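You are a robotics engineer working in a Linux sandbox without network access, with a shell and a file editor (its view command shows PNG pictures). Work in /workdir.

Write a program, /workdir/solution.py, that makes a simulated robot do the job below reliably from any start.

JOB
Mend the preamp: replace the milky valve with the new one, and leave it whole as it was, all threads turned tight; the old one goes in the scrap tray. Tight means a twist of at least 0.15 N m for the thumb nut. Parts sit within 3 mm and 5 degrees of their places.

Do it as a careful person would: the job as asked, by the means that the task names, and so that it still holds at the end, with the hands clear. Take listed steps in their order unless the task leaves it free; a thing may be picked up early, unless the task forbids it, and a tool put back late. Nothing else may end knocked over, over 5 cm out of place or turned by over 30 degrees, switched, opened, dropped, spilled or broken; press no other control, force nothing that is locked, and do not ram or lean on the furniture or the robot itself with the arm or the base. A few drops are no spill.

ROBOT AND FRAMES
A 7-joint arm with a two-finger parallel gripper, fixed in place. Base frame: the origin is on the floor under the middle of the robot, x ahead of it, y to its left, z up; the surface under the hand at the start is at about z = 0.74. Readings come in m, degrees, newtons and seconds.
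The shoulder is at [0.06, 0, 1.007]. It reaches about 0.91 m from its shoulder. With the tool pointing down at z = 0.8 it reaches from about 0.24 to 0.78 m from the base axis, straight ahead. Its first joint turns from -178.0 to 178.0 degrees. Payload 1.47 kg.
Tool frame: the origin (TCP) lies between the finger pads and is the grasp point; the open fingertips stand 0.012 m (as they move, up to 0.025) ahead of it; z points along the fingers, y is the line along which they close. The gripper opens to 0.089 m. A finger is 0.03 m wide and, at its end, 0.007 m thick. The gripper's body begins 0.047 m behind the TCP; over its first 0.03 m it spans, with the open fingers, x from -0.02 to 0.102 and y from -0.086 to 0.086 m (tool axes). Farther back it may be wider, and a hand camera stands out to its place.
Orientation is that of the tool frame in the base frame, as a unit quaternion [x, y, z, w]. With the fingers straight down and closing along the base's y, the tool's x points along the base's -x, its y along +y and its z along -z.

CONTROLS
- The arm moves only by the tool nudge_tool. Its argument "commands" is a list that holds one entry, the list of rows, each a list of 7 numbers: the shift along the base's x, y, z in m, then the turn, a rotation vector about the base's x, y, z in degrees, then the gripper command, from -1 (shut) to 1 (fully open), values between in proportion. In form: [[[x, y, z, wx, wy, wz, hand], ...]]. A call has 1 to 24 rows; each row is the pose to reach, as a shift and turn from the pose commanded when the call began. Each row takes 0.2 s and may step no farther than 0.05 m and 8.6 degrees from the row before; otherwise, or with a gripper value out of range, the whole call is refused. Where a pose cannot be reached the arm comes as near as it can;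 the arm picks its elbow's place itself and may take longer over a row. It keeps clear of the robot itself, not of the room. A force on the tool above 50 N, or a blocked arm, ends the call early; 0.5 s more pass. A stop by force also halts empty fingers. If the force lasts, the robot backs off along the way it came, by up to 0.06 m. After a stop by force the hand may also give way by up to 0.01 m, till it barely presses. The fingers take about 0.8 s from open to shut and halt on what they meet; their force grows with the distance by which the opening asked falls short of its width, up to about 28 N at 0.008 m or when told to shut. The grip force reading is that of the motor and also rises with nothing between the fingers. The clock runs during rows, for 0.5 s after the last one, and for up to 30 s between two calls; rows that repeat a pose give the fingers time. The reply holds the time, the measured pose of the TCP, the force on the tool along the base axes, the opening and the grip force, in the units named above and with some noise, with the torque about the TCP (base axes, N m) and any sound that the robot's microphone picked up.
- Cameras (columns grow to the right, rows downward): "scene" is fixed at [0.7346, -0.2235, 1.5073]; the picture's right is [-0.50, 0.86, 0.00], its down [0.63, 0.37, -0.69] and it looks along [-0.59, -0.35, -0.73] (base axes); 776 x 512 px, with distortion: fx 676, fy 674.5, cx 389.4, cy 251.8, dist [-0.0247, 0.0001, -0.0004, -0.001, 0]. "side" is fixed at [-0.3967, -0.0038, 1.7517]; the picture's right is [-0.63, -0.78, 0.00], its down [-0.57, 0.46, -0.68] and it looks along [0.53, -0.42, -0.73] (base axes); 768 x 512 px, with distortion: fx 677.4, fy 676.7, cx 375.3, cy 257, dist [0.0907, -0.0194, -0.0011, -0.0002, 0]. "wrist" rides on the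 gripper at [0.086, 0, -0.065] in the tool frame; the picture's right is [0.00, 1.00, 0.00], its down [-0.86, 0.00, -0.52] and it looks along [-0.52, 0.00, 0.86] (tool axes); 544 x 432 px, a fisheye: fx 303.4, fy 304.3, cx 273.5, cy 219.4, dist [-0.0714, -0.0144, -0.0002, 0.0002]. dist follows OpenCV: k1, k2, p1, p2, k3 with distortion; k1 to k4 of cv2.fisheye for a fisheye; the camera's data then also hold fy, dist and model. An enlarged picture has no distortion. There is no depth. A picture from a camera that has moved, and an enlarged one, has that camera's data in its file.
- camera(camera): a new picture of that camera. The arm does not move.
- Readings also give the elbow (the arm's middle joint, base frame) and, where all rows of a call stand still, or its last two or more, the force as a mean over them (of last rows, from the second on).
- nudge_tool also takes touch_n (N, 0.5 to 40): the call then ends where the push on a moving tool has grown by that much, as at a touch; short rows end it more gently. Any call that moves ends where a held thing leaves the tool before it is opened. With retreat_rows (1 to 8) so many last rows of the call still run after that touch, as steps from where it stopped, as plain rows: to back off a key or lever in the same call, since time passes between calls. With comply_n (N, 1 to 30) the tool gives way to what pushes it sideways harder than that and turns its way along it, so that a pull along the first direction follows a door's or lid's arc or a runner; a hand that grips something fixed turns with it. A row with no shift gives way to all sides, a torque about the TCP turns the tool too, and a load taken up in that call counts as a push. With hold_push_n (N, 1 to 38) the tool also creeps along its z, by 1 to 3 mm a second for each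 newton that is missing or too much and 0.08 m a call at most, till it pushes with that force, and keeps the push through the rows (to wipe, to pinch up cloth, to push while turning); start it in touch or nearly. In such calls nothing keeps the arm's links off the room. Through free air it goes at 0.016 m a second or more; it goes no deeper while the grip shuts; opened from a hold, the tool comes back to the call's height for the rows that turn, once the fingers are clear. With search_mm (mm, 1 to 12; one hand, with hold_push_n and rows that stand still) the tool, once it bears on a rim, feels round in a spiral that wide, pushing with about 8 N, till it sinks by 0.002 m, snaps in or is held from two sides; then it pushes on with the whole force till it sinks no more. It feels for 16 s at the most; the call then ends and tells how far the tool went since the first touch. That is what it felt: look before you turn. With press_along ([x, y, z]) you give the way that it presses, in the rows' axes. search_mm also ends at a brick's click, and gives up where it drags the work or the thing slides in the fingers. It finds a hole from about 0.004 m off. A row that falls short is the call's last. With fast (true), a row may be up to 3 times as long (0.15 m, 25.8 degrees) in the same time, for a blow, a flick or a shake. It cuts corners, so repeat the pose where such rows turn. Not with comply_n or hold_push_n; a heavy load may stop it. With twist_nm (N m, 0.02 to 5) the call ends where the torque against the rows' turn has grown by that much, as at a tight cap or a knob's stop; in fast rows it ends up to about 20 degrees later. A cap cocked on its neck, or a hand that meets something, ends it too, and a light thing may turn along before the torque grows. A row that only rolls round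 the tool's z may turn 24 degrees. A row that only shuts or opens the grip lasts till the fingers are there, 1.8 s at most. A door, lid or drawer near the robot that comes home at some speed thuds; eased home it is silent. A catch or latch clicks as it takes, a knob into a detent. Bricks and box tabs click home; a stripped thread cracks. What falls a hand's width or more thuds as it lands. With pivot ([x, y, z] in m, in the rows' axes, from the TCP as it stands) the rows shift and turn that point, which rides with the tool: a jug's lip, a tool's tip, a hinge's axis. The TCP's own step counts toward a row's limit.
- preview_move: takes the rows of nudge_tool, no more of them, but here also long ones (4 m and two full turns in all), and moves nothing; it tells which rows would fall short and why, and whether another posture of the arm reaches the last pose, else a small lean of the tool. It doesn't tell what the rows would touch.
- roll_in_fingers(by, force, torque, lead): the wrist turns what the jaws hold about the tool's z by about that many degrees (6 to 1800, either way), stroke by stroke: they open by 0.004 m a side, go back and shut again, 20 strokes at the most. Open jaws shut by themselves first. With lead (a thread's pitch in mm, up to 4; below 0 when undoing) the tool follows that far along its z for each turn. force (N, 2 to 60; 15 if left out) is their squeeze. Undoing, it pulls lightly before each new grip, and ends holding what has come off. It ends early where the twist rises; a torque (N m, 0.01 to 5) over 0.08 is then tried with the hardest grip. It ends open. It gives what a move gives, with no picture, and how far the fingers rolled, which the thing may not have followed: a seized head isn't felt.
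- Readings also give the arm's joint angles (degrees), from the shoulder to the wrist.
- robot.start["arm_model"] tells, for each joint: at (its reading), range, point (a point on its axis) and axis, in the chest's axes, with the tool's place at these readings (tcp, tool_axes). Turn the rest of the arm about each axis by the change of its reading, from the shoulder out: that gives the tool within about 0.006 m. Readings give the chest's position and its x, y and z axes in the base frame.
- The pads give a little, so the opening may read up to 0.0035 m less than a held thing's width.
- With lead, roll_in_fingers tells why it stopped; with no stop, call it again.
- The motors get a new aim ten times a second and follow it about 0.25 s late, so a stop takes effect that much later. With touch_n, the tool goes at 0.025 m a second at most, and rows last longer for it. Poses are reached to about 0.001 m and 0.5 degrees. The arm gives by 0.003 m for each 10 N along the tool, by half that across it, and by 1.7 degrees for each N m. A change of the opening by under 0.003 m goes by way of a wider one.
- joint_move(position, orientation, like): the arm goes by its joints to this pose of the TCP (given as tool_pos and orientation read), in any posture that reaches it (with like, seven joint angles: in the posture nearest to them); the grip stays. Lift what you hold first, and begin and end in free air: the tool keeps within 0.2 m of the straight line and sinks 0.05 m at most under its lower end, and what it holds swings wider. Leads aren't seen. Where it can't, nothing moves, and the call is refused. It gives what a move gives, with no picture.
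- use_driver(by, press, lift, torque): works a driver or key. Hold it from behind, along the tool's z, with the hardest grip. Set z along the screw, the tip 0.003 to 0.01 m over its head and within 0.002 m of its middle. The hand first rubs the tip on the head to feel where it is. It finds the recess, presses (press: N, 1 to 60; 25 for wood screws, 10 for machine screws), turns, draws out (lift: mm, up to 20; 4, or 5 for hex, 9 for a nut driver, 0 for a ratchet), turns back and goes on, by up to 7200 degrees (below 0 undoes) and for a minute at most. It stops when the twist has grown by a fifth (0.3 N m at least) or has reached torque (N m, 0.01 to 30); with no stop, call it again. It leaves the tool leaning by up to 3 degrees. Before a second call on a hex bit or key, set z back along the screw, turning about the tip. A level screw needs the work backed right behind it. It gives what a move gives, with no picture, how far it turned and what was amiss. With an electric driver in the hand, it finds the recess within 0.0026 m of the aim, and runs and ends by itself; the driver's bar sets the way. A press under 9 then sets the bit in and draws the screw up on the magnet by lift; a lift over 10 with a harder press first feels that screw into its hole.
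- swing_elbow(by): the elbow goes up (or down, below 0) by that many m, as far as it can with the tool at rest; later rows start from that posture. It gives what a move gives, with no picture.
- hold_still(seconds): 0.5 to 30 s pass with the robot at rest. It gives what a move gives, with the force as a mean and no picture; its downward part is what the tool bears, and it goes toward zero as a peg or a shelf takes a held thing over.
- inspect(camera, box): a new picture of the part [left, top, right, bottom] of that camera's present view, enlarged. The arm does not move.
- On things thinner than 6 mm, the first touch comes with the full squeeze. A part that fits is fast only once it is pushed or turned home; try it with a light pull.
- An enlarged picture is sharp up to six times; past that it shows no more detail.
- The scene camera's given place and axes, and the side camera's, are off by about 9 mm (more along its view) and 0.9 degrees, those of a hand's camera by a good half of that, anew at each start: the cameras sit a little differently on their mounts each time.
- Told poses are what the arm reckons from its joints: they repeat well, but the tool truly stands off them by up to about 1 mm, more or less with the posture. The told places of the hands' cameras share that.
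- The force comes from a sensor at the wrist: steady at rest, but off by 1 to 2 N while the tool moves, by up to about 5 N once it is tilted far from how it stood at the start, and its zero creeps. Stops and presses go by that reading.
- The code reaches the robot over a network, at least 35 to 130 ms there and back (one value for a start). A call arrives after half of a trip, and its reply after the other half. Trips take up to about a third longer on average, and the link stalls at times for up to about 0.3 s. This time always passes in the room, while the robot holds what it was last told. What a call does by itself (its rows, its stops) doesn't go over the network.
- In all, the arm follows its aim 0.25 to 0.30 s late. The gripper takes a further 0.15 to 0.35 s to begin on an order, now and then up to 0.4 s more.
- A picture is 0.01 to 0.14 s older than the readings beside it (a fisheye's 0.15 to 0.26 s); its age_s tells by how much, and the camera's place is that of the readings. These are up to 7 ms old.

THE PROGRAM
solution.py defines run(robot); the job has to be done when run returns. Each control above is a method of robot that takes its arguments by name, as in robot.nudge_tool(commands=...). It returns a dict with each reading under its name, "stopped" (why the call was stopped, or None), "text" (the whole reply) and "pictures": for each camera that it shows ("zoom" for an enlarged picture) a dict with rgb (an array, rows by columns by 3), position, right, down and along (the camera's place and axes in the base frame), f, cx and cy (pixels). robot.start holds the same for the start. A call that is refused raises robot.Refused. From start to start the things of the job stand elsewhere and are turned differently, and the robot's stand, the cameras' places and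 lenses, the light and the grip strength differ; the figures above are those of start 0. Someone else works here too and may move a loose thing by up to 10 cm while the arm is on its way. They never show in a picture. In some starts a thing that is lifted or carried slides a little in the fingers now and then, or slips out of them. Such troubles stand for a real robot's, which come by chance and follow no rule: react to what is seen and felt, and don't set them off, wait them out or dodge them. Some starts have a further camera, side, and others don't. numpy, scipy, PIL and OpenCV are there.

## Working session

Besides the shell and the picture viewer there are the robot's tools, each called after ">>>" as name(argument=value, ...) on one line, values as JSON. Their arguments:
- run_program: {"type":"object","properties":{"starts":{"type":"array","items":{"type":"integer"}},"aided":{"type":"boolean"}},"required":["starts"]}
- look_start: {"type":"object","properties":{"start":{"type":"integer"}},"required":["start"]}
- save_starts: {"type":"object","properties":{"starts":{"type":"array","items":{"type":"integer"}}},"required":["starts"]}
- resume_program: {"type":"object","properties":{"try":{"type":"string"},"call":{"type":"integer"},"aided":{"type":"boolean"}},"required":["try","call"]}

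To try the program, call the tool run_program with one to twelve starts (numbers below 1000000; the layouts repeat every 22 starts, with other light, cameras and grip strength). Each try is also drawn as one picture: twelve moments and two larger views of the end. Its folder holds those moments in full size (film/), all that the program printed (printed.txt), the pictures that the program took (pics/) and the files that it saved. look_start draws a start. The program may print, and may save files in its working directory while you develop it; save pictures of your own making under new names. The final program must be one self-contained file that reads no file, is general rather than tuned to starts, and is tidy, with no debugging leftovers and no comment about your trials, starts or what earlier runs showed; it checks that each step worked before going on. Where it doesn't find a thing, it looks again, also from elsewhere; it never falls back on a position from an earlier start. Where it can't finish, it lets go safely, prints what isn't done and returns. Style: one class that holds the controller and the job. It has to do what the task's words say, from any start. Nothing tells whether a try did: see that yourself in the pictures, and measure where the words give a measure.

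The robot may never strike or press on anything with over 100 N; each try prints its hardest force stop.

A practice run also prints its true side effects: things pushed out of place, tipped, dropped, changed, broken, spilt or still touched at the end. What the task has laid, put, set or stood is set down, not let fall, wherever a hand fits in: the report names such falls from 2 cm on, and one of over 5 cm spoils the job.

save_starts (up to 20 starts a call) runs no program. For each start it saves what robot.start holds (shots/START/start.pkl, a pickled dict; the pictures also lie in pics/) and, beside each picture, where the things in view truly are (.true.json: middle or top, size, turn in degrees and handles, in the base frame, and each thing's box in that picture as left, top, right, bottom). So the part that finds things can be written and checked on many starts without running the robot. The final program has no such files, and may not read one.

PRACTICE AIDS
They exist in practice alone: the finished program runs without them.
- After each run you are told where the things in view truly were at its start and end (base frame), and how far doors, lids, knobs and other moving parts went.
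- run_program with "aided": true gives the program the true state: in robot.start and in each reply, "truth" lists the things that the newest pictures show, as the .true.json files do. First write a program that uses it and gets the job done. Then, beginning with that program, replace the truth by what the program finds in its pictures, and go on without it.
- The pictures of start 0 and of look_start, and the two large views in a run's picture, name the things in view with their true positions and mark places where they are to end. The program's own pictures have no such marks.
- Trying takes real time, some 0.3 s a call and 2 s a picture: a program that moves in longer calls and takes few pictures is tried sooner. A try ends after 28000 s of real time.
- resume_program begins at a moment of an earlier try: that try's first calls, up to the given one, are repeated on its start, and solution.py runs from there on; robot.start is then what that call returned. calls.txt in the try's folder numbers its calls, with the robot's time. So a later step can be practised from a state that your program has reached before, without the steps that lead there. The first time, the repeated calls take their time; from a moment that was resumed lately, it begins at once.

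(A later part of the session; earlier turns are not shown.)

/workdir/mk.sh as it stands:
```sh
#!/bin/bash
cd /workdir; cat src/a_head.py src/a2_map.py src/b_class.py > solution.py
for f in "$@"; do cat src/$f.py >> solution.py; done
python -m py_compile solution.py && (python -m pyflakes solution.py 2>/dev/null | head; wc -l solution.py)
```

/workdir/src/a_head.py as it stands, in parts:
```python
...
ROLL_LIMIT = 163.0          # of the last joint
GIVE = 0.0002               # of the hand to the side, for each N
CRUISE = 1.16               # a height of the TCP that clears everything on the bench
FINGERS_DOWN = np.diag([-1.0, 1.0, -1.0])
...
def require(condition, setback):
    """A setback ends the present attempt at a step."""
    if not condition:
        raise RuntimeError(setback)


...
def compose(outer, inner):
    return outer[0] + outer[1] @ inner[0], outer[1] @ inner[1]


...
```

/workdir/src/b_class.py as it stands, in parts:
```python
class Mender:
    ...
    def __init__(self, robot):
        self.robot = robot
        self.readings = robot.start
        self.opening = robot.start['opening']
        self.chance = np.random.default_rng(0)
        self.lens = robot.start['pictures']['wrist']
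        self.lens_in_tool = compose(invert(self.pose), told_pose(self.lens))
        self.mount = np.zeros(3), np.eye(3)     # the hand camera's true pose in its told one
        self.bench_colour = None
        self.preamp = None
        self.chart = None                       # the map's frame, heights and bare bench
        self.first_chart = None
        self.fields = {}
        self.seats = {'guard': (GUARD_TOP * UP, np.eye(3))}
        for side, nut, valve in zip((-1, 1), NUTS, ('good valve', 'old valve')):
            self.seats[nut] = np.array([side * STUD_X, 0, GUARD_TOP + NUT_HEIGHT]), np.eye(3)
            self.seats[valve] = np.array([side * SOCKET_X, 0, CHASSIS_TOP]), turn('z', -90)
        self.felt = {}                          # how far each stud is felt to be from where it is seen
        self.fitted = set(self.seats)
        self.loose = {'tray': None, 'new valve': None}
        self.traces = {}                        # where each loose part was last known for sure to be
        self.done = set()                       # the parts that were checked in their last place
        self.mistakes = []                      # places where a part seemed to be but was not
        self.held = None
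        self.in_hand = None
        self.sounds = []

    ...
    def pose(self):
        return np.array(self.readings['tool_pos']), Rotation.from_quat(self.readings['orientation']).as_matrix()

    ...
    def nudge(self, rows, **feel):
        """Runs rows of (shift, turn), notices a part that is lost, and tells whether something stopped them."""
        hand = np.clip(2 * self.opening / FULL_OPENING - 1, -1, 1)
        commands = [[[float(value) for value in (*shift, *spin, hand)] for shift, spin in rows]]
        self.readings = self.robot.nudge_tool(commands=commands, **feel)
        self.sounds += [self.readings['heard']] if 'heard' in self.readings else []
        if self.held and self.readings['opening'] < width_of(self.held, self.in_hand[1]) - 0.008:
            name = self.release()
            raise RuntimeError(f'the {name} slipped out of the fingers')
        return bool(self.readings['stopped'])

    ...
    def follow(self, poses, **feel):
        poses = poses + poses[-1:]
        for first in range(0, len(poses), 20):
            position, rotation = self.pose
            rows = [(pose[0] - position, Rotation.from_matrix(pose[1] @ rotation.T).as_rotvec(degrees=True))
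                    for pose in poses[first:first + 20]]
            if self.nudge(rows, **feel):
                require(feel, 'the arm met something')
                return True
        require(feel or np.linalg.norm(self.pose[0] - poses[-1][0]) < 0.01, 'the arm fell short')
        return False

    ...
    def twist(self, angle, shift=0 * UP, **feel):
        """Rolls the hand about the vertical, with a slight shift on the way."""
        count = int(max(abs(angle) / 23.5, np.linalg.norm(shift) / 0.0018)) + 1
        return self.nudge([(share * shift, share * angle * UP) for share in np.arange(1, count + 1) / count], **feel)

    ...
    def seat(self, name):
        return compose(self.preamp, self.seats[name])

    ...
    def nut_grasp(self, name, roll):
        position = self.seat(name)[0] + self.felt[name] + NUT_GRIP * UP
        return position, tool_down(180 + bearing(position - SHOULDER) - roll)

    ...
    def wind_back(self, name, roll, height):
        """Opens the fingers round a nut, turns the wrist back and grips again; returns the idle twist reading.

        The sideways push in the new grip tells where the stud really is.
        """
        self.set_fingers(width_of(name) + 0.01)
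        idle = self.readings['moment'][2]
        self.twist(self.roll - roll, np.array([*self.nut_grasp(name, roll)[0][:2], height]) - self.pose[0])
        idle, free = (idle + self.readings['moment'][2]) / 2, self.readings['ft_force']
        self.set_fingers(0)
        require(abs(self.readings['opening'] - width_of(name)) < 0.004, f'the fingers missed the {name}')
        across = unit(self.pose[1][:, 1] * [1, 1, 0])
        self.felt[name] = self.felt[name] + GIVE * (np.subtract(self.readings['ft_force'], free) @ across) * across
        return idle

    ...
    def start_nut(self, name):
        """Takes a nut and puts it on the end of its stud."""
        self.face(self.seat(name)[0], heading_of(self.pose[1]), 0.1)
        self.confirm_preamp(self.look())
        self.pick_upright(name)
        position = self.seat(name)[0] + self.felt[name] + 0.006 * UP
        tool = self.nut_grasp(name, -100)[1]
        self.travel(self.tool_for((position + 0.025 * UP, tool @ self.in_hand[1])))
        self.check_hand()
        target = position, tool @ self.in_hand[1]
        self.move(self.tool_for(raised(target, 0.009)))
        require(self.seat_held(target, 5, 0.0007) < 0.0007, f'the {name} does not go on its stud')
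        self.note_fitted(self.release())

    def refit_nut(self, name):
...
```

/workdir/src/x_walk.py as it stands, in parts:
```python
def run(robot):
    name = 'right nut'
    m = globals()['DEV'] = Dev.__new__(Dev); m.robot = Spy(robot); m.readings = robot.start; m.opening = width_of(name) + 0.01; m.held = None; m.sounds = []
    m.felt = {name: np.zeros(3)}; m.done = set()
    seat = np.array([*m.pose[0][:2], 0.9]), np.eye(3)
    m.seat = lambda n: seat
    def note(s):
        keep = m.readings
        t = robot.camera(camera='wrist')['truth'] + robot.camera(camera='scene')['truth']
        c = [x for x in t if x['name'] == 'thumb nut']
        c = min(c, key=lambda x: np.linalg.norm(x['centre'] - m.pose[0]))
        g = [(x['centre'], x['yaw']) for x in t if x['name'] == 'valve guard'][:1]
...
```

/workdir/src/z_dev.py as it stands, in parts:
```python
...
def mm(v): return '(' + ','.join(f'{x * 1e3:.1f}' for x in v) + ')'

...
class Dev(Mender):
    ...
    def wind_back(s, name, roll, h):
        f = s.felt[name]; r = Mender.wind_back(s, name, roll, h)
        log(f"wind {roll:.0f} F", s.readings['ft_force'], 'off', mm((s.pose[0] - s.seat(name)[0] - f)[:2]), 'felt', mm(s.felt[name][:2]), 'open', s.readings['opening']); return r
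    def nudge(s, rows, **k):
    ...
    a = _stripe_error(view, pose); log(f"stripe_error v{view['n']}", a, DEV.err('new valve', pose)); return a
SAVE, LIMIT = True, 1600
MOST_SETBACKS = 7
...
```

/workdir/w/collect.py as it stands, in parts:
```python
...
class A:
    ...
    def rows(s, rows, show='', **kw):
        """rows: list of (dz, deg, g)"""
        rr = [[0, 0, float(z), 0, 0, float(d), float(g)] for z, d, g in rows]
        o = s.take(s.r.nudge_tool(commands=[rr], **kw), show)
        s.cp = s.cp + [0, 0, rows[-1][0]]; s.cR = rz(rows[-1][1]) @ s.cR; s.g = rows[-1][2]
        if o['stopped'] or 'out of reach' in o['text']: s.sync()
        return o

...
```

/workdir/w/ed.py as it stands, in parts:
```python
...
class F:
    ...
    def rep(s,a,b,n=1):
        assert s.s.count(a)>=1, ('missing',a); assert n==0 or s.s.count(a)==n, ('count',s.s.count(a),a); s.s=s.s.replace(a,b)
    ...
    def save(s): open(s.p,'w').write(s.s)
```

>>> resume_program(try="053_start281", call=355, aided=true)

```text
start 281: the program ran to its end; ended at 762 s after 149 calls; force stops 0; side effects: none; picture: runs/055_start281/film.png
truly, at the start (base frame, m): valve guard middle [0.248, -0.609, 0.859], turned -135.0 degrees; thumb nut middle [0.296, -0.561, 0.892], turned -135.0 degrees; thumb nut middle [0.2, -0.657, 0.892], turned -135.0 degrees; valve middle [0.266, -0.59, 0.828], turned -135.0 degrees; new valve middle [0.045, -0.647, 0.782], turned 118.0 degrees; milky valve middle [0.23, -0.627, 0.828], turned -135.0 degrees; scrap tray top [0.391, -0.516, 0.744], turned -124.0 degrees; preamp gain knob middle [0.173, -0.624, 0.764], turned to -140.0 degrees (shut -140.0, open 140.0)
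truly, at the end (base frame, m): valve guard middle [0.24, -0.608, 0.859], turned -138.0 degrees; thumb nut middle [0.29, -0.562, 0.892], turned 43.0 degrees; thumb nut middle [0.189, -0.654, 0.892], turned 75.0 degrees; valve middle [0.259, -0.591, 0.828], turned -137.0 degrees; new valve middle [0.22, -0.626, 0.828], turned -137.0 degrees; milky valve middle [0.387, -0.513, 0.759], turned -116.0 degrees; scrap tray top [0.391, -0.517, 0.744], turned -124.0 degrees; preamp gain knob middle [0.163, -0.62, 0.764], turned to -140.0 degrees (shut -140.0, open 140.0); valve preamp middle [0.256, -0.626, 0.817], turned -137.0 degrees; pop shield middle [0.039, -0.859, 0.869], turned -85.0 degrees; valve holder middle [0.19, -0.812, 0.751], turned -127.0 degrees; scrap tray middle [0.391, -0.517, 0.754], turned -124.0 degrees; shield holder middle [0.039, -0.859, 0.752], turned -85.0 degrees; leaflet middle [0.471, -0.801, 0.873], turned -129.0 degrees; stand stem middle [-0.046, -0.817, 0.78], turned -135.0 degrees; yellow synth lead middle [0.471, -0.399, 0.743]
truly, parts that move: preamp gain knob turns from -140 (shut) to 140 (open) degrees: -140 at the start, -140 to -140 on the way, -140 at the end; red power switch turns from -14 (shut) to 14 (open) degrees: -14 at the start, -14 to -14 on the way, -14 at the end; desktop synth cutoff knob turns from -140 (shut) to 140 (open) degrees: 75 at the start, 75 to 75 on the way, 75 at the end; desktop synth volume knob turns from -140 (shut) to 140 (open) degrees: -60 at the start, -60 to -60 on the way, -60 at the end
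```

```bash
cd /workdir && cp cand_053.py solution.py; cut -c1-200 runs/055_start281/log.txt
```

```text
 599.3  clock: 599.3
tool_pos: [0.1975, -0.6579, 0.9158]
orientation: [0.734, 0.679, -0.004, 0.001]
ft_force: [-0.6, -0.2, -0.1]
moment: [0.04, -0.09, -0.01]
opening: 0.0335
grip_force: 0.0
joint angles: [-86.1, 45.6, 14.2, 60.3, -10.8, 75.0, -158.8]
elbow: [0.09, -0.2429, 1.176]
joints allow a turn about the tool's z of: [350.0, -20.0]
chest position: [-0.0, -0.0001, 1.007]
chest axes: [[1.0, 0.0, 0.0], [0.0, 1.0, 0.0], [0.0, 0.0, 1.0]]
 599.3  TRUE start tcp [ 0.1975 -0.6579  0.9158] nut-tcp (2.5,1.9,-18.8) yaw 112.0 guard [([0.249, -0.608, 0.859], -135.0)]
 601.0  twist 3 z 0.9160 F [-0.6, -0.2, -0.6] push -0.6 M 0.0 j 14.6 -161.6
 602.1  wind -162 F [1.5, -0.4, -0.1] off (0.7,0.0) felt (0.4,-0.0) open 0.0248
 602.1  TRUE before tcp [ 0.1982 -0.6579  0.9161] nut-tcp (1.8,1.9,-19.1) yaw 112.0 guard [([0.249, -0.608, 0.859], -135.0)]
 606.0  twist -324 z 0.9133 F [3.3, 1.6, 0.0] push 0.0 M 0.02 j -39.8 144.4
 606.0  TRUE after tcp [ 0.2003 -0.6568  0.9133] nut-tcp (-0.3,0.8,-17.3) yaw 149.0 guard [([0.249, -0.608, 0.859], -135.0)]
 610.3  twist 217 z 0.9157 F [-1.2, -0.1, -0.4] push -0.4 M -0.01 j -4.7 -61.2
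 611.6  wind -72 F [-0.2, 10.1, 1.5] off (-1.2,1.7) felt (1.1,1.9) open 0.0248
 614.8  twist 101 z 0.9136 F [-0.7, -0.1, -0.3] push -0.3 M -0.01 j 11.7 -156.3
 616.2  wind -162 F [1.7, -0.8, -0.4] off (-0.6,-3.0) felt (1.5,1.8) open 0.0241
 616.2  TRUE before tcp [ 0.198  -0.659   0.9133] nut-tcp (2.0,2.0,-17.3) yaw 152.0 guard [([0.249, -0.608, 0.859], -135.0)]
 620.0  twist -324 z 0.9111 F [2.5, -1.1, -0.2] push -0.2 M 0.01 j -41.9 150.0
 620.0  TRUE after tcp [ 0.199  -0.6597  0.9111] nut-tcp (-1.0,1.7,-16.1) yaw -172.0 guard [([0.246, -0.609, 0.859], -134.0)]
 623.9  twist 222 z 0.9113 F [-0.8, -0.2, -0.2] push -0.2 M 0.0 j -5.8 -60.0
 625.0  wind -72 F [-1.9, -6.0, -0.2] off (-1.4,-2.2) felt (1.1,0.7) open 0.0244
 628.3  twist 102 z 0.9111 F [-0.9, -0.2, -0.5] push -0.5 M 0.0 j 10.9 -155.7
 629.7  wind -162 F [-4.6, 2.1, 0.3] off (-1.3,2.6) felt (0.4,0.8) open 0.0237
 629.7  TRUE before tcp [ 0.1973 -0.6546  0.9109] nut-tcp (0.7,-3.4,-15.9) yaw -171.0 guard [([0.245, -0.608, 0.859], -134.0)]
 634.4  twist -324 z 0.9090 F [-7.9, 5.5, -0.3] push -0.3 M -0.01 j -43.3 149.8
 634.4  TRUE after tcp [ 0.1942 -0.6538  0.909 ] nut-tcp (1.8,-3.2,-14.0) yaw -135.0 guard [([0.244, -0.608, 0.86], -135.0)]
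 639.6  twist 312 z 0.9123 F [-4.3, 3.1, 0.0] push 0.0 M -0.05 j 8.1 -144.7
 641.0  wind -162 F [-8.4, 1.0, -0.3] off (-1.3,-2.3) felt (-0.2,1.1) open 0.0237
 641.0  TRUE before tcp [ 0.1966 -0.6594  0.9127] nut-tcp (0.4,-1.6,-17.7) yaw -2.0 guard [([0.244, -0.611, 0.859], -133.0)]
 645.3  twist -324 z 0.9104 F [-8.7, -0.3, -0.5] push -0.5 M -0.03 j -44.5 161.4
 645.3  TRUE after tcp [ 0.1964 -0.6581  0.9104] nut-tcp (0.6,-2.9,-16.4) yaw 34.0 guard [([0.244, -0.611, 0.859], -133.0)]
 650.3  twist 323 z 0.9126 F [-3.9, 3.0, 0.6] push 0.6 M -0.06 j 8.1 -143.8
 651.5  wind -162 F [-9.2, 5.4, 2.3] off (0.7,0.3) felt (-1.3,1.5) open 0.0248
 651.5  TRUE before tcp [ 0.198  -0.6565  0.9132] nut-tcp (-1.0,-4.5,-18.2) yaw -128.0 guard [([0.244, -0.611, 0.86], -133.0)]
 656.1  twist -324 z 0.9105 F [-9.1, -1.5, -0.5] push -0.5 M 0.0 j -44.7 162.4
 656.1  TRUE after tcp [ 0.1965 -0.6573  0.9105] nut-tcp (0.5,-2.7,-16.5) yaw -76.0 guard [([0.244, -0.61, 0.859], -134.0)]
 661.2  twist 324 z 0.9129 F [-2.9, 1.7, -0.2] push -0.2 M -0.04 j 8.2 -144.1
 662.6  wind -162 F [-8.6, 5.4, 1.8] off (1.9,1.1) felt (-2.6,1.9) open 0.0241
 662.6  TRUE before tcp [ 0.1981 -0.6553  0.9132] nut-tcp (-0.1,-4.7,-18.2) yaw 109.0 guard [([0.245, -0.61, 0.86], -134.0)]
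 667.2  twist -324 z 0.9105 F [-8.1, -2.7, 0.3] push 0.3 M -0.03 j -44.9 162.2
 667.2  TRUE after tcp [ 0.1975 -0.6566  0.9105] nut-tcp (1.5,-5.4,-16.5) yaw 142.0 guard [([0.246, -0.612, 0.859], -133.0)]
 672.5  twist 324 z 0.9137 F [-0.9, -0.5, 0.0] push 0.0 M -0.01 j 8.1 -144.0
 673.6  wind -162 F [-4.0, 1.9, 0.9] off (5.7,0.8) felt (-3.3,2.2) open 0.0248
 673.6  TRUE before tcp [ 0.2006 -0.6552  0.9139] nut-tcp (-1.6,-6.8,-19.9) yaw -18.0 guard [([0.246, -0.612, 0.859], -133.0)]
 673.6  ! 34 {'twist_nm': 0.1} z 0.9132 F [-2.7, 2.5, 0.3] stopped in row 6: the torque grew by the amount asked; the commanded pose is now the measured one
 675.8  twist -324 z 0.9132 F [-2.7, 2.5, 0.3] push 0.3 M 0.0 j -9.8 -48.1
 675.8  TRUE after tcp [ 0.1972 -0.6573  0.9132] nut-tcp (-6.2,4.3,-19.2) yaw -119.0 guard [([0.242, -0.606, 0.859], -137.0)]
 678.3  twist 7 z 0.9111 F [-0.8, -0.1, 0.4] push 0.4 M -0.01 j -8.7 -54.9
 679.4  wind -55 F [-0.7, 2.2, 0.6] off (0.1,0.4) felt (-3.1,2.6) open 0.0248
 690.2  tighten 0.050 grip 27.7 [-0.01, 0.01, -0.02, -0.01, 0.0, -0.01, 0.03, 0.02, 0.03, 0.04, 0.03, 0.03, 0.03, 0.03, 0.03]
 694.1  twist 159 z 0.9110 F [-3.9, 1.1, -0.1] push -0.1 M -0.02 j 8.6 -152.6
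 695.5  wind -162 F [-9.0, 4.1, 1.2] off (-3.9,2.4) felt (-4.2,2.8) open 0.0237
 695.5  TRUE before tcp [ 0.1905 -0.6529  0.912 ] nut-tcp (0.5,-1.1,-18.0) yaw -138.0 guard [([0.242, -0.607, 0.859], -137.0)]
 699.4  twist -324 z 0.9096 F [-7.0, 1.2, -0.1] push -0.1 M 0.0 j -45.0 152.8
 699.4  TRUE after tcp [ 0.1911 -0.6531  0.9096] nut-tcp (0.9,-1.9,-16.6) yaw -103.0 guard [([0.242, -0.608, 0.859], -137.0)]
 705.0  twist 315 z 0.9119 F [-3.9, 2.9, -0.8] push -0.8 M -0.05 j 7.0 -143.3
 706.1  wind -162 F [-8.9, 3.2, -0.1] off (-1.4,0.2) felt (-5.0,3.2) open 0.0241
 706.1  TRUE before tcp [ 0.1919 -0.6549  0.9121] nut-tcp (0.1,-1.1,-19.1) yaw 33.0 guard [([0.242, -0.609, 0.859], -136.0)]
 710.4  twist -324 z 0.9096 F [-8.6, -0.6, -0.8] push -0.8 M -0.02 j -45.7 162.4
 710.4  TRUE after tcp [ 0.192  -0.6552  0.9096] nut-tcp (1.0,-1.8,-16.6) yaw 68.0 guard [([0.242, -0.609, 0.859], -136.0)]
 715.5  twist 324 z 0.9138 F [-2.6, 1.4, -0.4] push -0.4 M -0.04 j 7.5 -143.4
 716.6  wind -162 F [-8.7, 3.2, -0.2] off (0.7,0.7) felt (-6.2,3.7) open 0.0237
 716.6  TRUE before tcp [ 0.1932 -0.654   0.9139] nut-tcp (-0.2,-4.0,-20.9) yaw -148.0 guard [([0.242, -0.61, 0.859], -136.0)]
 721.3  twist -324 z 0.9118 F [-8.3, -0.4, -0.1] push -0.1 M -0.01 j -45.7 162.2
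 721.3  TRUE after tcp [ 0.1924 -0.6547  0.9118] nut-tcp (0.6,-4.3,-19.8) yaw -112.0 guard [([0.242, -0.611, 0.859], -135.0)]
 726.3  twist 324 z 0.9134 F [-1.6, -0.4, -0.6] push -0.6 M -0.02 j 7.8 -143.5
 727.7  wind -162 F [-7.0, 2.6, 0.5] off (3.2,-0.1) felt (-7.4,4.1) open 0.0237
 727.7  TRUE before tcp [ 0.1945 -0.6543  0.9134] nut-tcp (-1.5,-4.7,-20.4) yaw 32.0 guard [([0.242, -0.611, 0.859], -135.0)]
 727.7  ! 67 {'twist_nm': 0.1} z 0.9125 F [-1.7, -1.3, -0.7] stopped in row 8: the torque grew by the amount asked; the commanded pose is now the measured one
 730.4  twist -324 z 0.9125 F [-1.7, -1.3, -0.7] push -0.7 M 0.02 j -20.1 6.7
 730.4  TRUE after tcp [ 0.1879 -0.6571  0.9125] nut-tcp (1.1,5.1,-20.5) yaw -128.0 guard [([0.24, -0.606, 0.859], -138.0)]
 732.9  twist 8 z 0.9111 F [-1.4, -0.2, -0.6] push -0.6 M -0.01 j -19.0 0.2
 734.2  wind -0 F [-3.7, 0.1, 1.2] off (-1.5,-0.0) felt (-7.8,4.1) open 0.0244
 745.2  tighten 0.030 grip 27.9 [-0.01, 0.01, 0.01, 0.0, 0.01, 0.0, 0.02, 0.01, 0.0, 0.0, 0.02, 0.02, 0.01, 0.01, 0.02]
 749.3  twist 215 z 0.9110 F [-2.1, 0.5, -0.4] push -0.4 M -0.02 j 8.0 -149.6
 750.7  wind -162 F [-8.5, 5.7, 1.2] off (-2.4,-0.1) felt (-9.3,4.5) open 0.0237
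 750.7  TRUE before tcp [ 0.1873 -0.6539  0.9116] nut-tcp (1.7,1.9,-19.6) yaw -143.0 guard [([0.24, -0.607, 0.86], -138.0)]
 750.7  ! 88 {'twist_nm': 0.1} z 0.9103 F [-1.8, -0.3, -0.4] stopped in row 8: the torque grew by the amount asked; the commanded pose is now the measured one
 752.8  twist -324 z 0.9103 F [-1.8, -0.3, -0.4] push -0.4 M -0.07 j -16.0 -22.4
 752.8  TRUE after tcp [ 0.1884 -0.6532  0.9103] nut-tcp (0.6,-0.8,-18.3) yaw 83.0 guard [([0.24, -0.608, 0.859], -138.0)]
 754.8  twist 7 z 0.9112 F [-0.9, -0.3, -0.1] push -0.1 M -0.02 j -14.9 -29.1
 756.0  wind -29 F [-1.5, -0.3, -0.5] off (-0.0,0.1) felt (-9.3,4.5) open 0.0244
 759.1  tighten 0.285 grip 27.6 [-0.02, 0.03, 0.18, 0.21, 0.27]
 761.8  TRUE end tcp [ 0.1884 -0.6535  0.9713] nut-tcp (0.6,-0.5,-79.3) yaw 75.0 guard [([0.24, -0.608, 0.859], -138.0)]
```

```bash
cd /workdir && grep -n "GIVE\|felt" src/a_head.py src/a2_map.py src/b_class.py | cut -c1-170; cat w/ed.py; python - <<'E'
import sys; sys.path.insert(0,'w')
from ed import *
f=F('b_class.py')
f.rep("""        self.opening = robot.start['opening']
""","""        self.opening = robot.start['opening']
        self.aim = self.pose[0]                 # where the TCP stands when nothing pushes it aside
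""")
f.rep("""        self.sounds += [self.readings['heard']] if 'heard' in self.readings else []
""","""        self.aim = self.pose[0] if self.readings['stopped'] or 'search_mm' in feel else self.aim + rows[-1][0]
        self.sounds += [self.readings['heard']] if 'heard' in self.readings else []
""")
f.rep("""        require(feel or np.linalg.norm(self.pose[0] - poses[-1][0]) < 0.01, 'the arm fell short')
""","""        self.aim = self.pose[0]
        require(feel or np.linalg.norm(self.aim - poses[-1][0]) < 0.01, 'the arm fell short')
""")
f.rep("""        The sideways push in the new grip tells where the stud really is.
""","""        The new grip draws the hand to where the stud really is.
""")
f.rep("""        idle = self.readings['moment'][2]
        self.twist(self.roll - roll, np.array([*self.nut_grasp(name, roll)[0][:2], height]) - self.pose[0])
        idle, free = (idle + self.readings['moment'][2]) / 2, self.readings['ft_force']
""","""        idle, place = self.readings['moment'][2], np.array([*self.nut_grasp(name, roll)[0][:2], height])
        self.twist(self.roll - roll, place - self.aim)
        idle, self.aim = (idle + self.readings['moment'][2]) / 2, self.pose[0]
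""")
f.rep("""GIVE * (np.subtract(self.readings['ft_force'], free) @ across) * across""","""((self.pose[0] - place) @ across) * across""")
f.rep("""f'the {name} does not go on its stud')
""","""f'the {name} does not go on its stud')
        self.felt[name] = (compose(self.pose, self.in_hand)[0] - self.seat(name)[0]) * [1, 1, 0]
""")
f.save()
f=F('a_head.py')
f.rep("""GIVE = 0.0002               # of the hand to the side, for each N
""","")
f.save()
E
sed -i 's/m.done = set()/m.done = set(); m.aim = m.pose[0]/' src/x_walk.py
python - <<'E'
s=open('/workdir/src/z_dev.py').read()
s=s.replace("""'off', mm((s.pose[0] - s.seat(name)[0] - f)[:2]),""","""'free', mm((s.aim - s.seat(name)[0] - f)[:2]), 'off', mm((s.pose[0] - s.seat(name)[0] - f)[:2]),""")
open('/workdir/src/z_dev.py','w').write(s)
E
diff src_bak_053/b_class.py src/b_class.py; ./mk.sh z_dev x_walk
```

```text
src/a_head.py:23:GIVE = 0.0002               # of the hand to the side, for each N
src/b_class.py:23:        self.felt = {}                          # how far each stud is felt to be from where it is seen
src/b_class.py:258:            self.preamp, self.felt = pose, dict.fromkeys(NUTS, 0 * UP)
src/b_class.py:627:        position = self.seat(name)[0] + self.felt[name] + NUT_GRIP * UP
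src/b_class.py:651:        self.felt[name] = self.felt[name] + GIVE * (np.subtract(self.readings['ft_force'], free) @ across) * across
src/b_class.py:852:        position = self.seat(name)[0] + self.felt[name] + 0.006 * UP
import re
class F:
    def __init__(s,p): s.p='/workdir/src/'+p; s.s=open(s.p).read()
    def rep(s,a,b,n=1):
        assert s.s.count(a)>=1, ('missing',a); assert n==0 or s.s.count(a)==n, ('count',s.s.count(a),a); s.s=s.s.replace(a,b)
    def fn(s,name,text):
        """replace def name (method or function)"""
        m=re.search(r'^( *)def '+name+r'\(',s.s,re.M); assert m,name
        ind=len(m.group(1)); rest=s.s[m.end():]
        e=re.search(r'\n\n+(?= {0,%d}\S)'%ind,rest)
        end=m.end()+(e.start() if e else len(rest.rstrip('\n')))
        if text.strip(): s.s=s.s[:m.start()]+text.strip('\n')+s.s[end:]
        else: s.s=s.s[:m.start()]+s.s[end:].lstrip('\n')
    def save(s): open(s.p,'w').write(s.s)
9a10
>         self.aim = self.pose[0]                 # where the TCP stands when nothing pushes it aside
57a59
>         self.aim = self.pose[0] if self.readings['stopped'] or 'search_mm' in feel else self.aim + rows[-1][0]
78c80,81
<         require(feel or np.linalg.norm(self.pose[0] - poses[-1][0]) < 0.01, 'the arm fell short')
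---
>         self.aim = self.pose[0]
>         require(feel or np.linalg.norm(self.aim - poses[-1][0]) < 0.01, 'the arm fell short')
642c645
<         The sideways push in the new grip tells where the stud really is.
---
>         The new grip draws the hand to where the stud really is.
645,647c648,650
<         idle = self.readings['moment'][2]
<         self.twist(self.roll - roll, np.array([*self.nut_grasp(name, roll)[0][:2], height]) - self.pose[0])
<         idle, free = (idle + self.readings['moment'][2]) / 2, self.readings['ft_force']
---
>         idle, place = self.readings['moment'][2], np.array([*self.nut_grasp(name, roll)[0][:2], height])
>         self.twist(self.roll - roll, place - self.aim)
>         idle, self.aim = (idle + self.readings['moment'][2]) / 2, self.pose[0]
651c654
<         self.felt[name] = self.felt[name] + GIVE * (np.subtract(self.readings['ft_force'], free) @ across) * across
---
>         self.felt[name] = self.felt[name] + ((self.pose[0] - place) @ across) * across
858a862
>         self.felt[name] = (compose(self.pose, self.in_hand)[0] - self.seat(name)[0]) * [1, 1, 0]
2067 solution.py
```

>>> resume_program(try="053_start281", call=355, aided=true)

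```text
start 281: the program ran to its end; ended at 681 s after 76 calls; force stops 0; side effects: none; picture: runs/056_start281/film.png
truly, at the start (base frame, m): valve guard middle [0.248, -0.609, 0.859], turned -135.0 degrees; thumb nut middle [0.296, -0.561, 0.892], turned -135.0 degrees; thumb nut middle [0.2, -0.657, 0.892], turned -135.0 degrees; valve middle [0.266, -0.59, 0.828], turned -135.0 degrees; new valve middle [0.045, -0.647, 0.782], turned 118.0 degrees; milky valve middle [0.23, -0.627, 0.828], turned -135.0 degrees; scrap tray top [0.391, -0.516, 0.744], turned -124.0 degrees; preamp gain knob middle [0.173, -0.624, 0.764], turned to -140.0 degrees (shut -140.0, open 140.0)
truly, at the end (base frame, m): valve guard middle [0.248, -0.608, 0.859], turned -135.0 degrees; thumb nut middle [0.295, -0.56, 0.892], turned 45.0 degrees; thumb nut middle [0.199, -0.657, 0.892], turned 77.0 degrees; valve middle [0.265, -0.59, 0.828], turned -135.0 degrees; new valve middle [0.229, -0.627, 0.828], turned -134.0 degrees; milky valve middle [0.387, -0.513, 0.759], turned -116.0 degrees; scrap tray top [0.391, -0.517, 0.744], turned -124.0 degrees; preamp gain knob middle [0.172, -0.624, 0.764], turned to -140.0 degrees (shut -140.0, open 140.0); valve preamp middle [0.264, -0.625, 0.817], turned -135.0 degrees; pop shield middle [0.039, -0.859, 0.869], turned -85.0 degrees; valve holder middle [0.19, -0.812, 0.751], turned -127.0 degrees; scrap tray middle [0.391, -0.517, 0.754], turned -124.0 degrees; leaflet middle [0.471, -0.801, 0.873], turned -129.0 degrees; shield holder middle [0.039, -0.859, 0.752], turned -85.0 degrees; stand stem middle [-0.046, -0.817, 0.78], turned -135.0 degrees; yellow synth lead middle [0.471, -0.399, 0.743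]
truly, parts that move: preamp gain knob turns from -140 (shut) to 140 (open) degrees: -140 at the start, -140 to -140 on the way, -140 at the end
```

```bash
cd /workdir && cp cand_053.py solution.py; tail -n +13 runs/056_start281/log.txt | cut -c1-170
```

```text
 599.3  TRUE start tcp [ 0.1975 -0.6579  0.9158] nut-tcp (2.5,1.9,-18.8) yaw 112.0 guard [([0.249, -0.608, 0.859], -135.0)]
 601.0  twist 3 z 0.9158 F [-0.6, -0.2, -0.6] push -0.6 M 0.0 j 14.6 -161.7
 602.1  wind -162 F [1.8, -0.4, -0.1] free (-1.1,-0.1) off (0.9,0.0) felt (0.9,-0.0) open 0.0248
 602.1  TRUE before tcp [ 0.1984 -0.6579  0.9161] nut-tcp (1.6,1.9,-19.1) yaw 112.0 guard [([0.249, -0.608, 0.859], -135.0)]
 606.0  twist -324 z 0.9130 F [2.7, 3.2, -0.4] push -0.4 M 0.01 j -39.7 144.1
 606.0  TRUE after tcp [ 0.1993 -0.6574  0.913 ] nut-tcp (-0.3,0.4,-17.0) yaw 151.0 guard [([0.248, -0.608, 0.859], -135.0)]
 610.3  twist 216 z 0.9136 F [-1.2, -0.4, -0.4] push -0.4 M -0.01 j -4.6 -60.7
 611.5  wind -72 F [-0.5, 2.9, 0.4] free (0.6,-0.6) off (1.0,0.4) felt (1.1,0.7) open 0.0248
 614.2  twist 101 z 0.9131 F [-0.7, 0.1, -0.2] push -0.2 M -0.01 j 11.9 -156.3
 615.5  wind -162 F [-1.6, 0.3, -0.4] free (-0.8,0.2) off (-0.5,0.4) felt (0.6,0.7) open 0.0241
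 615.5  TRUE before tcp [ 0.1981 -0.6568  0.9119] nut-tcp (0.9,-0.2,-15.9) yaw 151.0 guard [([0.248, -0.608, 0.859], -135.0)]
 619.0  twist -324 z 0.9099 F [-2.0, 2.0, 0.0] push 0.0 M 0.02 j -42.2 149.8
 619.0  TRUE after tcp [ 0.199  -0.6558  0.9099] nut-tcp (0.0,-1.2,-14.9) yaw -172.0 guard [([0.248, -0.608, 0.859], -135.0)]
 622.9  twist 221 z 0.9111 F [-1.0, 0.2, -0.4] push -0.4 M -0.02 j -5.9 -59.9
 624.2  wind -72 F [-0.6, 1.5, 0.0] free (1.0,0.3) off (1.2,-0.1) felt (0.7,1.0) open 0.0244
 627.0  twist 102 z 0.9116 F [-1.0, -0.3, -0.2] push -0.2 M 0.01 j 10.9 -156.5
 628.4  wind -162 F [-2.1, 0.4, -0.2] free (0.0,-0.7) off (-0.2,-0.7) felt (0.6,1.0) open 0.0237
 628.4  TRUE before tcp [ 0.198  -0.6576  0.9115] nut-tcp (1.0,0.6,-16.5) yaw -172.0 guard [([0.248, -0.608, 0.859], -135.0)]
 632.3  twist -324 z 0.9091 F [1.6, 1.5, -0.5] push -0.5 M 0.01 j -42.8 149.7
 632.3  TRUE after tcp [ 0.199  -0.6567  0.9091] nut-tcp (0.0,-0.3,-14.1) yaw -135.0 guard [([0.248, -0.608, 0.859], -135.0)]
 637.1  twist 312 z 0.9109 F [-0.5, -0.4, -0.3] push -0.3 M -0.02 j 8.4 -145.2
 638.5  wind -162 F [-0.7, -0.3, 0.3] free (0.3,0.5) off (0.4,0.6) felt (0.8,1.0) open 0.0248
 638.5  TRUE before tcp [ 0.1985 -0.6563  0.911 ] nut-tcp (0.5,-0.7,-16.0) yaw -135.0 guard [([0.248, -0.608, 0.859], -135.0)]
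 642.9  twist -324 z 0.9086 F [0.0, 3.0, 0.0] push 0.0 M 0.02 j -42.7 162.1
 642.9  TRUE after tcp [ 0.199  -0.6557  0.9086] nut-tcp (0.0,-1.3,-14.6) yaw -100.0 guard [([0.248, -0.608, 0.859], -135.0)]
 647.5  twist 324 z 0.9120 F [-0.9, -0.2, -0.5] push -0.5 M -0.01 j 10.1 -144.6
 648.9  wind -162 F [-0.3, -0.6, -0.1] free (-0.5,-0.7) off (-0.2,-0.5) felt (0.8,1.0) open 0.0248
 648.9  TRUE before tcp [ 0.1981 -0.6574  0.9117] nut-tcp (0.9,0.4,-17.7) yaw -101.0 guard [([0.248, -0.608, 0.859], -135.0)]
 652.3  twist -324 z 0.9094 F [1.6, -0.6, -0.1] push -0.1 M -0.03 j -43.9 161.8
 652.3  TRUE after tcp [ 0.1993 -0.6564  0.9094] nut-tcp (-0.3,-0.6,-16.4) yaw -65.0 guard [([0.248, -0.608, 0.859], -135.0)]
 657.3  twist 324 z 0.9111 F [-0.8, -0.5, -0.4] push -0.4 M -0.02 j 9.1 -144.3
 658.5  wind -162 F [-1.0, 0.1, 0.6] free (0.0,0.2) off (0.1,0.6) felt (0.7,1.0) open 0.0244
 658.5  TRUE before tcp [ 0.1984 -0.6563  0.9117] nut-tcp (0.6,-0.7,-18.7) yaw -66.0 guard [([0.248, -0.608, 0.859], -135.0)]
 662.0  twist -324 z 0.9093 F [0.2, 3.7, 0.1] push 0.1 M 0.01 j -44.6 162.0
 662.0  TRUE after tcp [ 0.1991 -0.6556  0.9093] nut-tcp (-0.1,-1.4,-17.3) yaw -31.0 guard [([0.248, -0.608, 0.859], -135.0)]
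 666.7  twist 324 z 0.9112 F [-0.8, -0.4, 0.1] push 0.1 M -0.01 j 8.5 -144.1
 667.9  wind -162 F [-0.7, 0.0, -0.2] free (0.0,0.5) off (0.3,0.3) felt (0.9,0.9) open 0.0244
 667.9  TRUE before tcp [ 0.1985 -0.6566  0.9114] nut-tcp (0.5,-0.4,-19.4) yaw -31.0 guard [([0.248, -0.608, 0.859], -135.0)]
 667.9  ! 34 {'twist_nm': 0.1} z 0.9094 F [-0.9, -1.7, -0.1] stopped in row 12: the torque grew by the amount asked; the commanded pose is now the measured one
 670.9  twist -324 z 0.9094 F [-0.9, -1.7, -0.1] push -0.1 M -0.15 j -30.7 74.9
 670.9  TRUE after tcp [ 0.1984 -0.6566  0.9094] nut-tcp (0.6,-0.4,-17.4) yaw 88.0 guard [([0.248, -0.608, 0.859], -135.0)]
 673.1  twist 7 z 0.9123 F [-0.9, -0.5, -0.1] push -0.1 M -0.01 j -29.5 68.4
 674.2  wind 68 F [-0.7, -1.4, -0.3] free (0.2,0.3) off (0.2,0.3) felt (0.8,1.1) open 0.0244
 678.1  tighten 0.250 grip 27.9 [-0.01, 0.07, 0.16, 0.16, 0.2, 0.24]
 680.6  TRUE end tcp [ 0.1985 -0.6569  0.9715] nut-tcp (0.5,-0.1,-79.5) yaw 77.0 guard [([0.248, -0.608, 0.859], -135.0)]
```

```bash
cd /workdir && ./mk.sh && cp solution.py cand_057.py && sed -i 's/^SAVE, LIMIT = True/SAVE, LIMIT = False/' src/z_dev.py && ./mk.sh z_dev && grep -n "^MOST_SETBACKS" solution.py
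```

```text
1920 solution.py
2036 solution.py
53:MOST_SETBACKS = 14
2023:MOST_SETBACKS = 7
```

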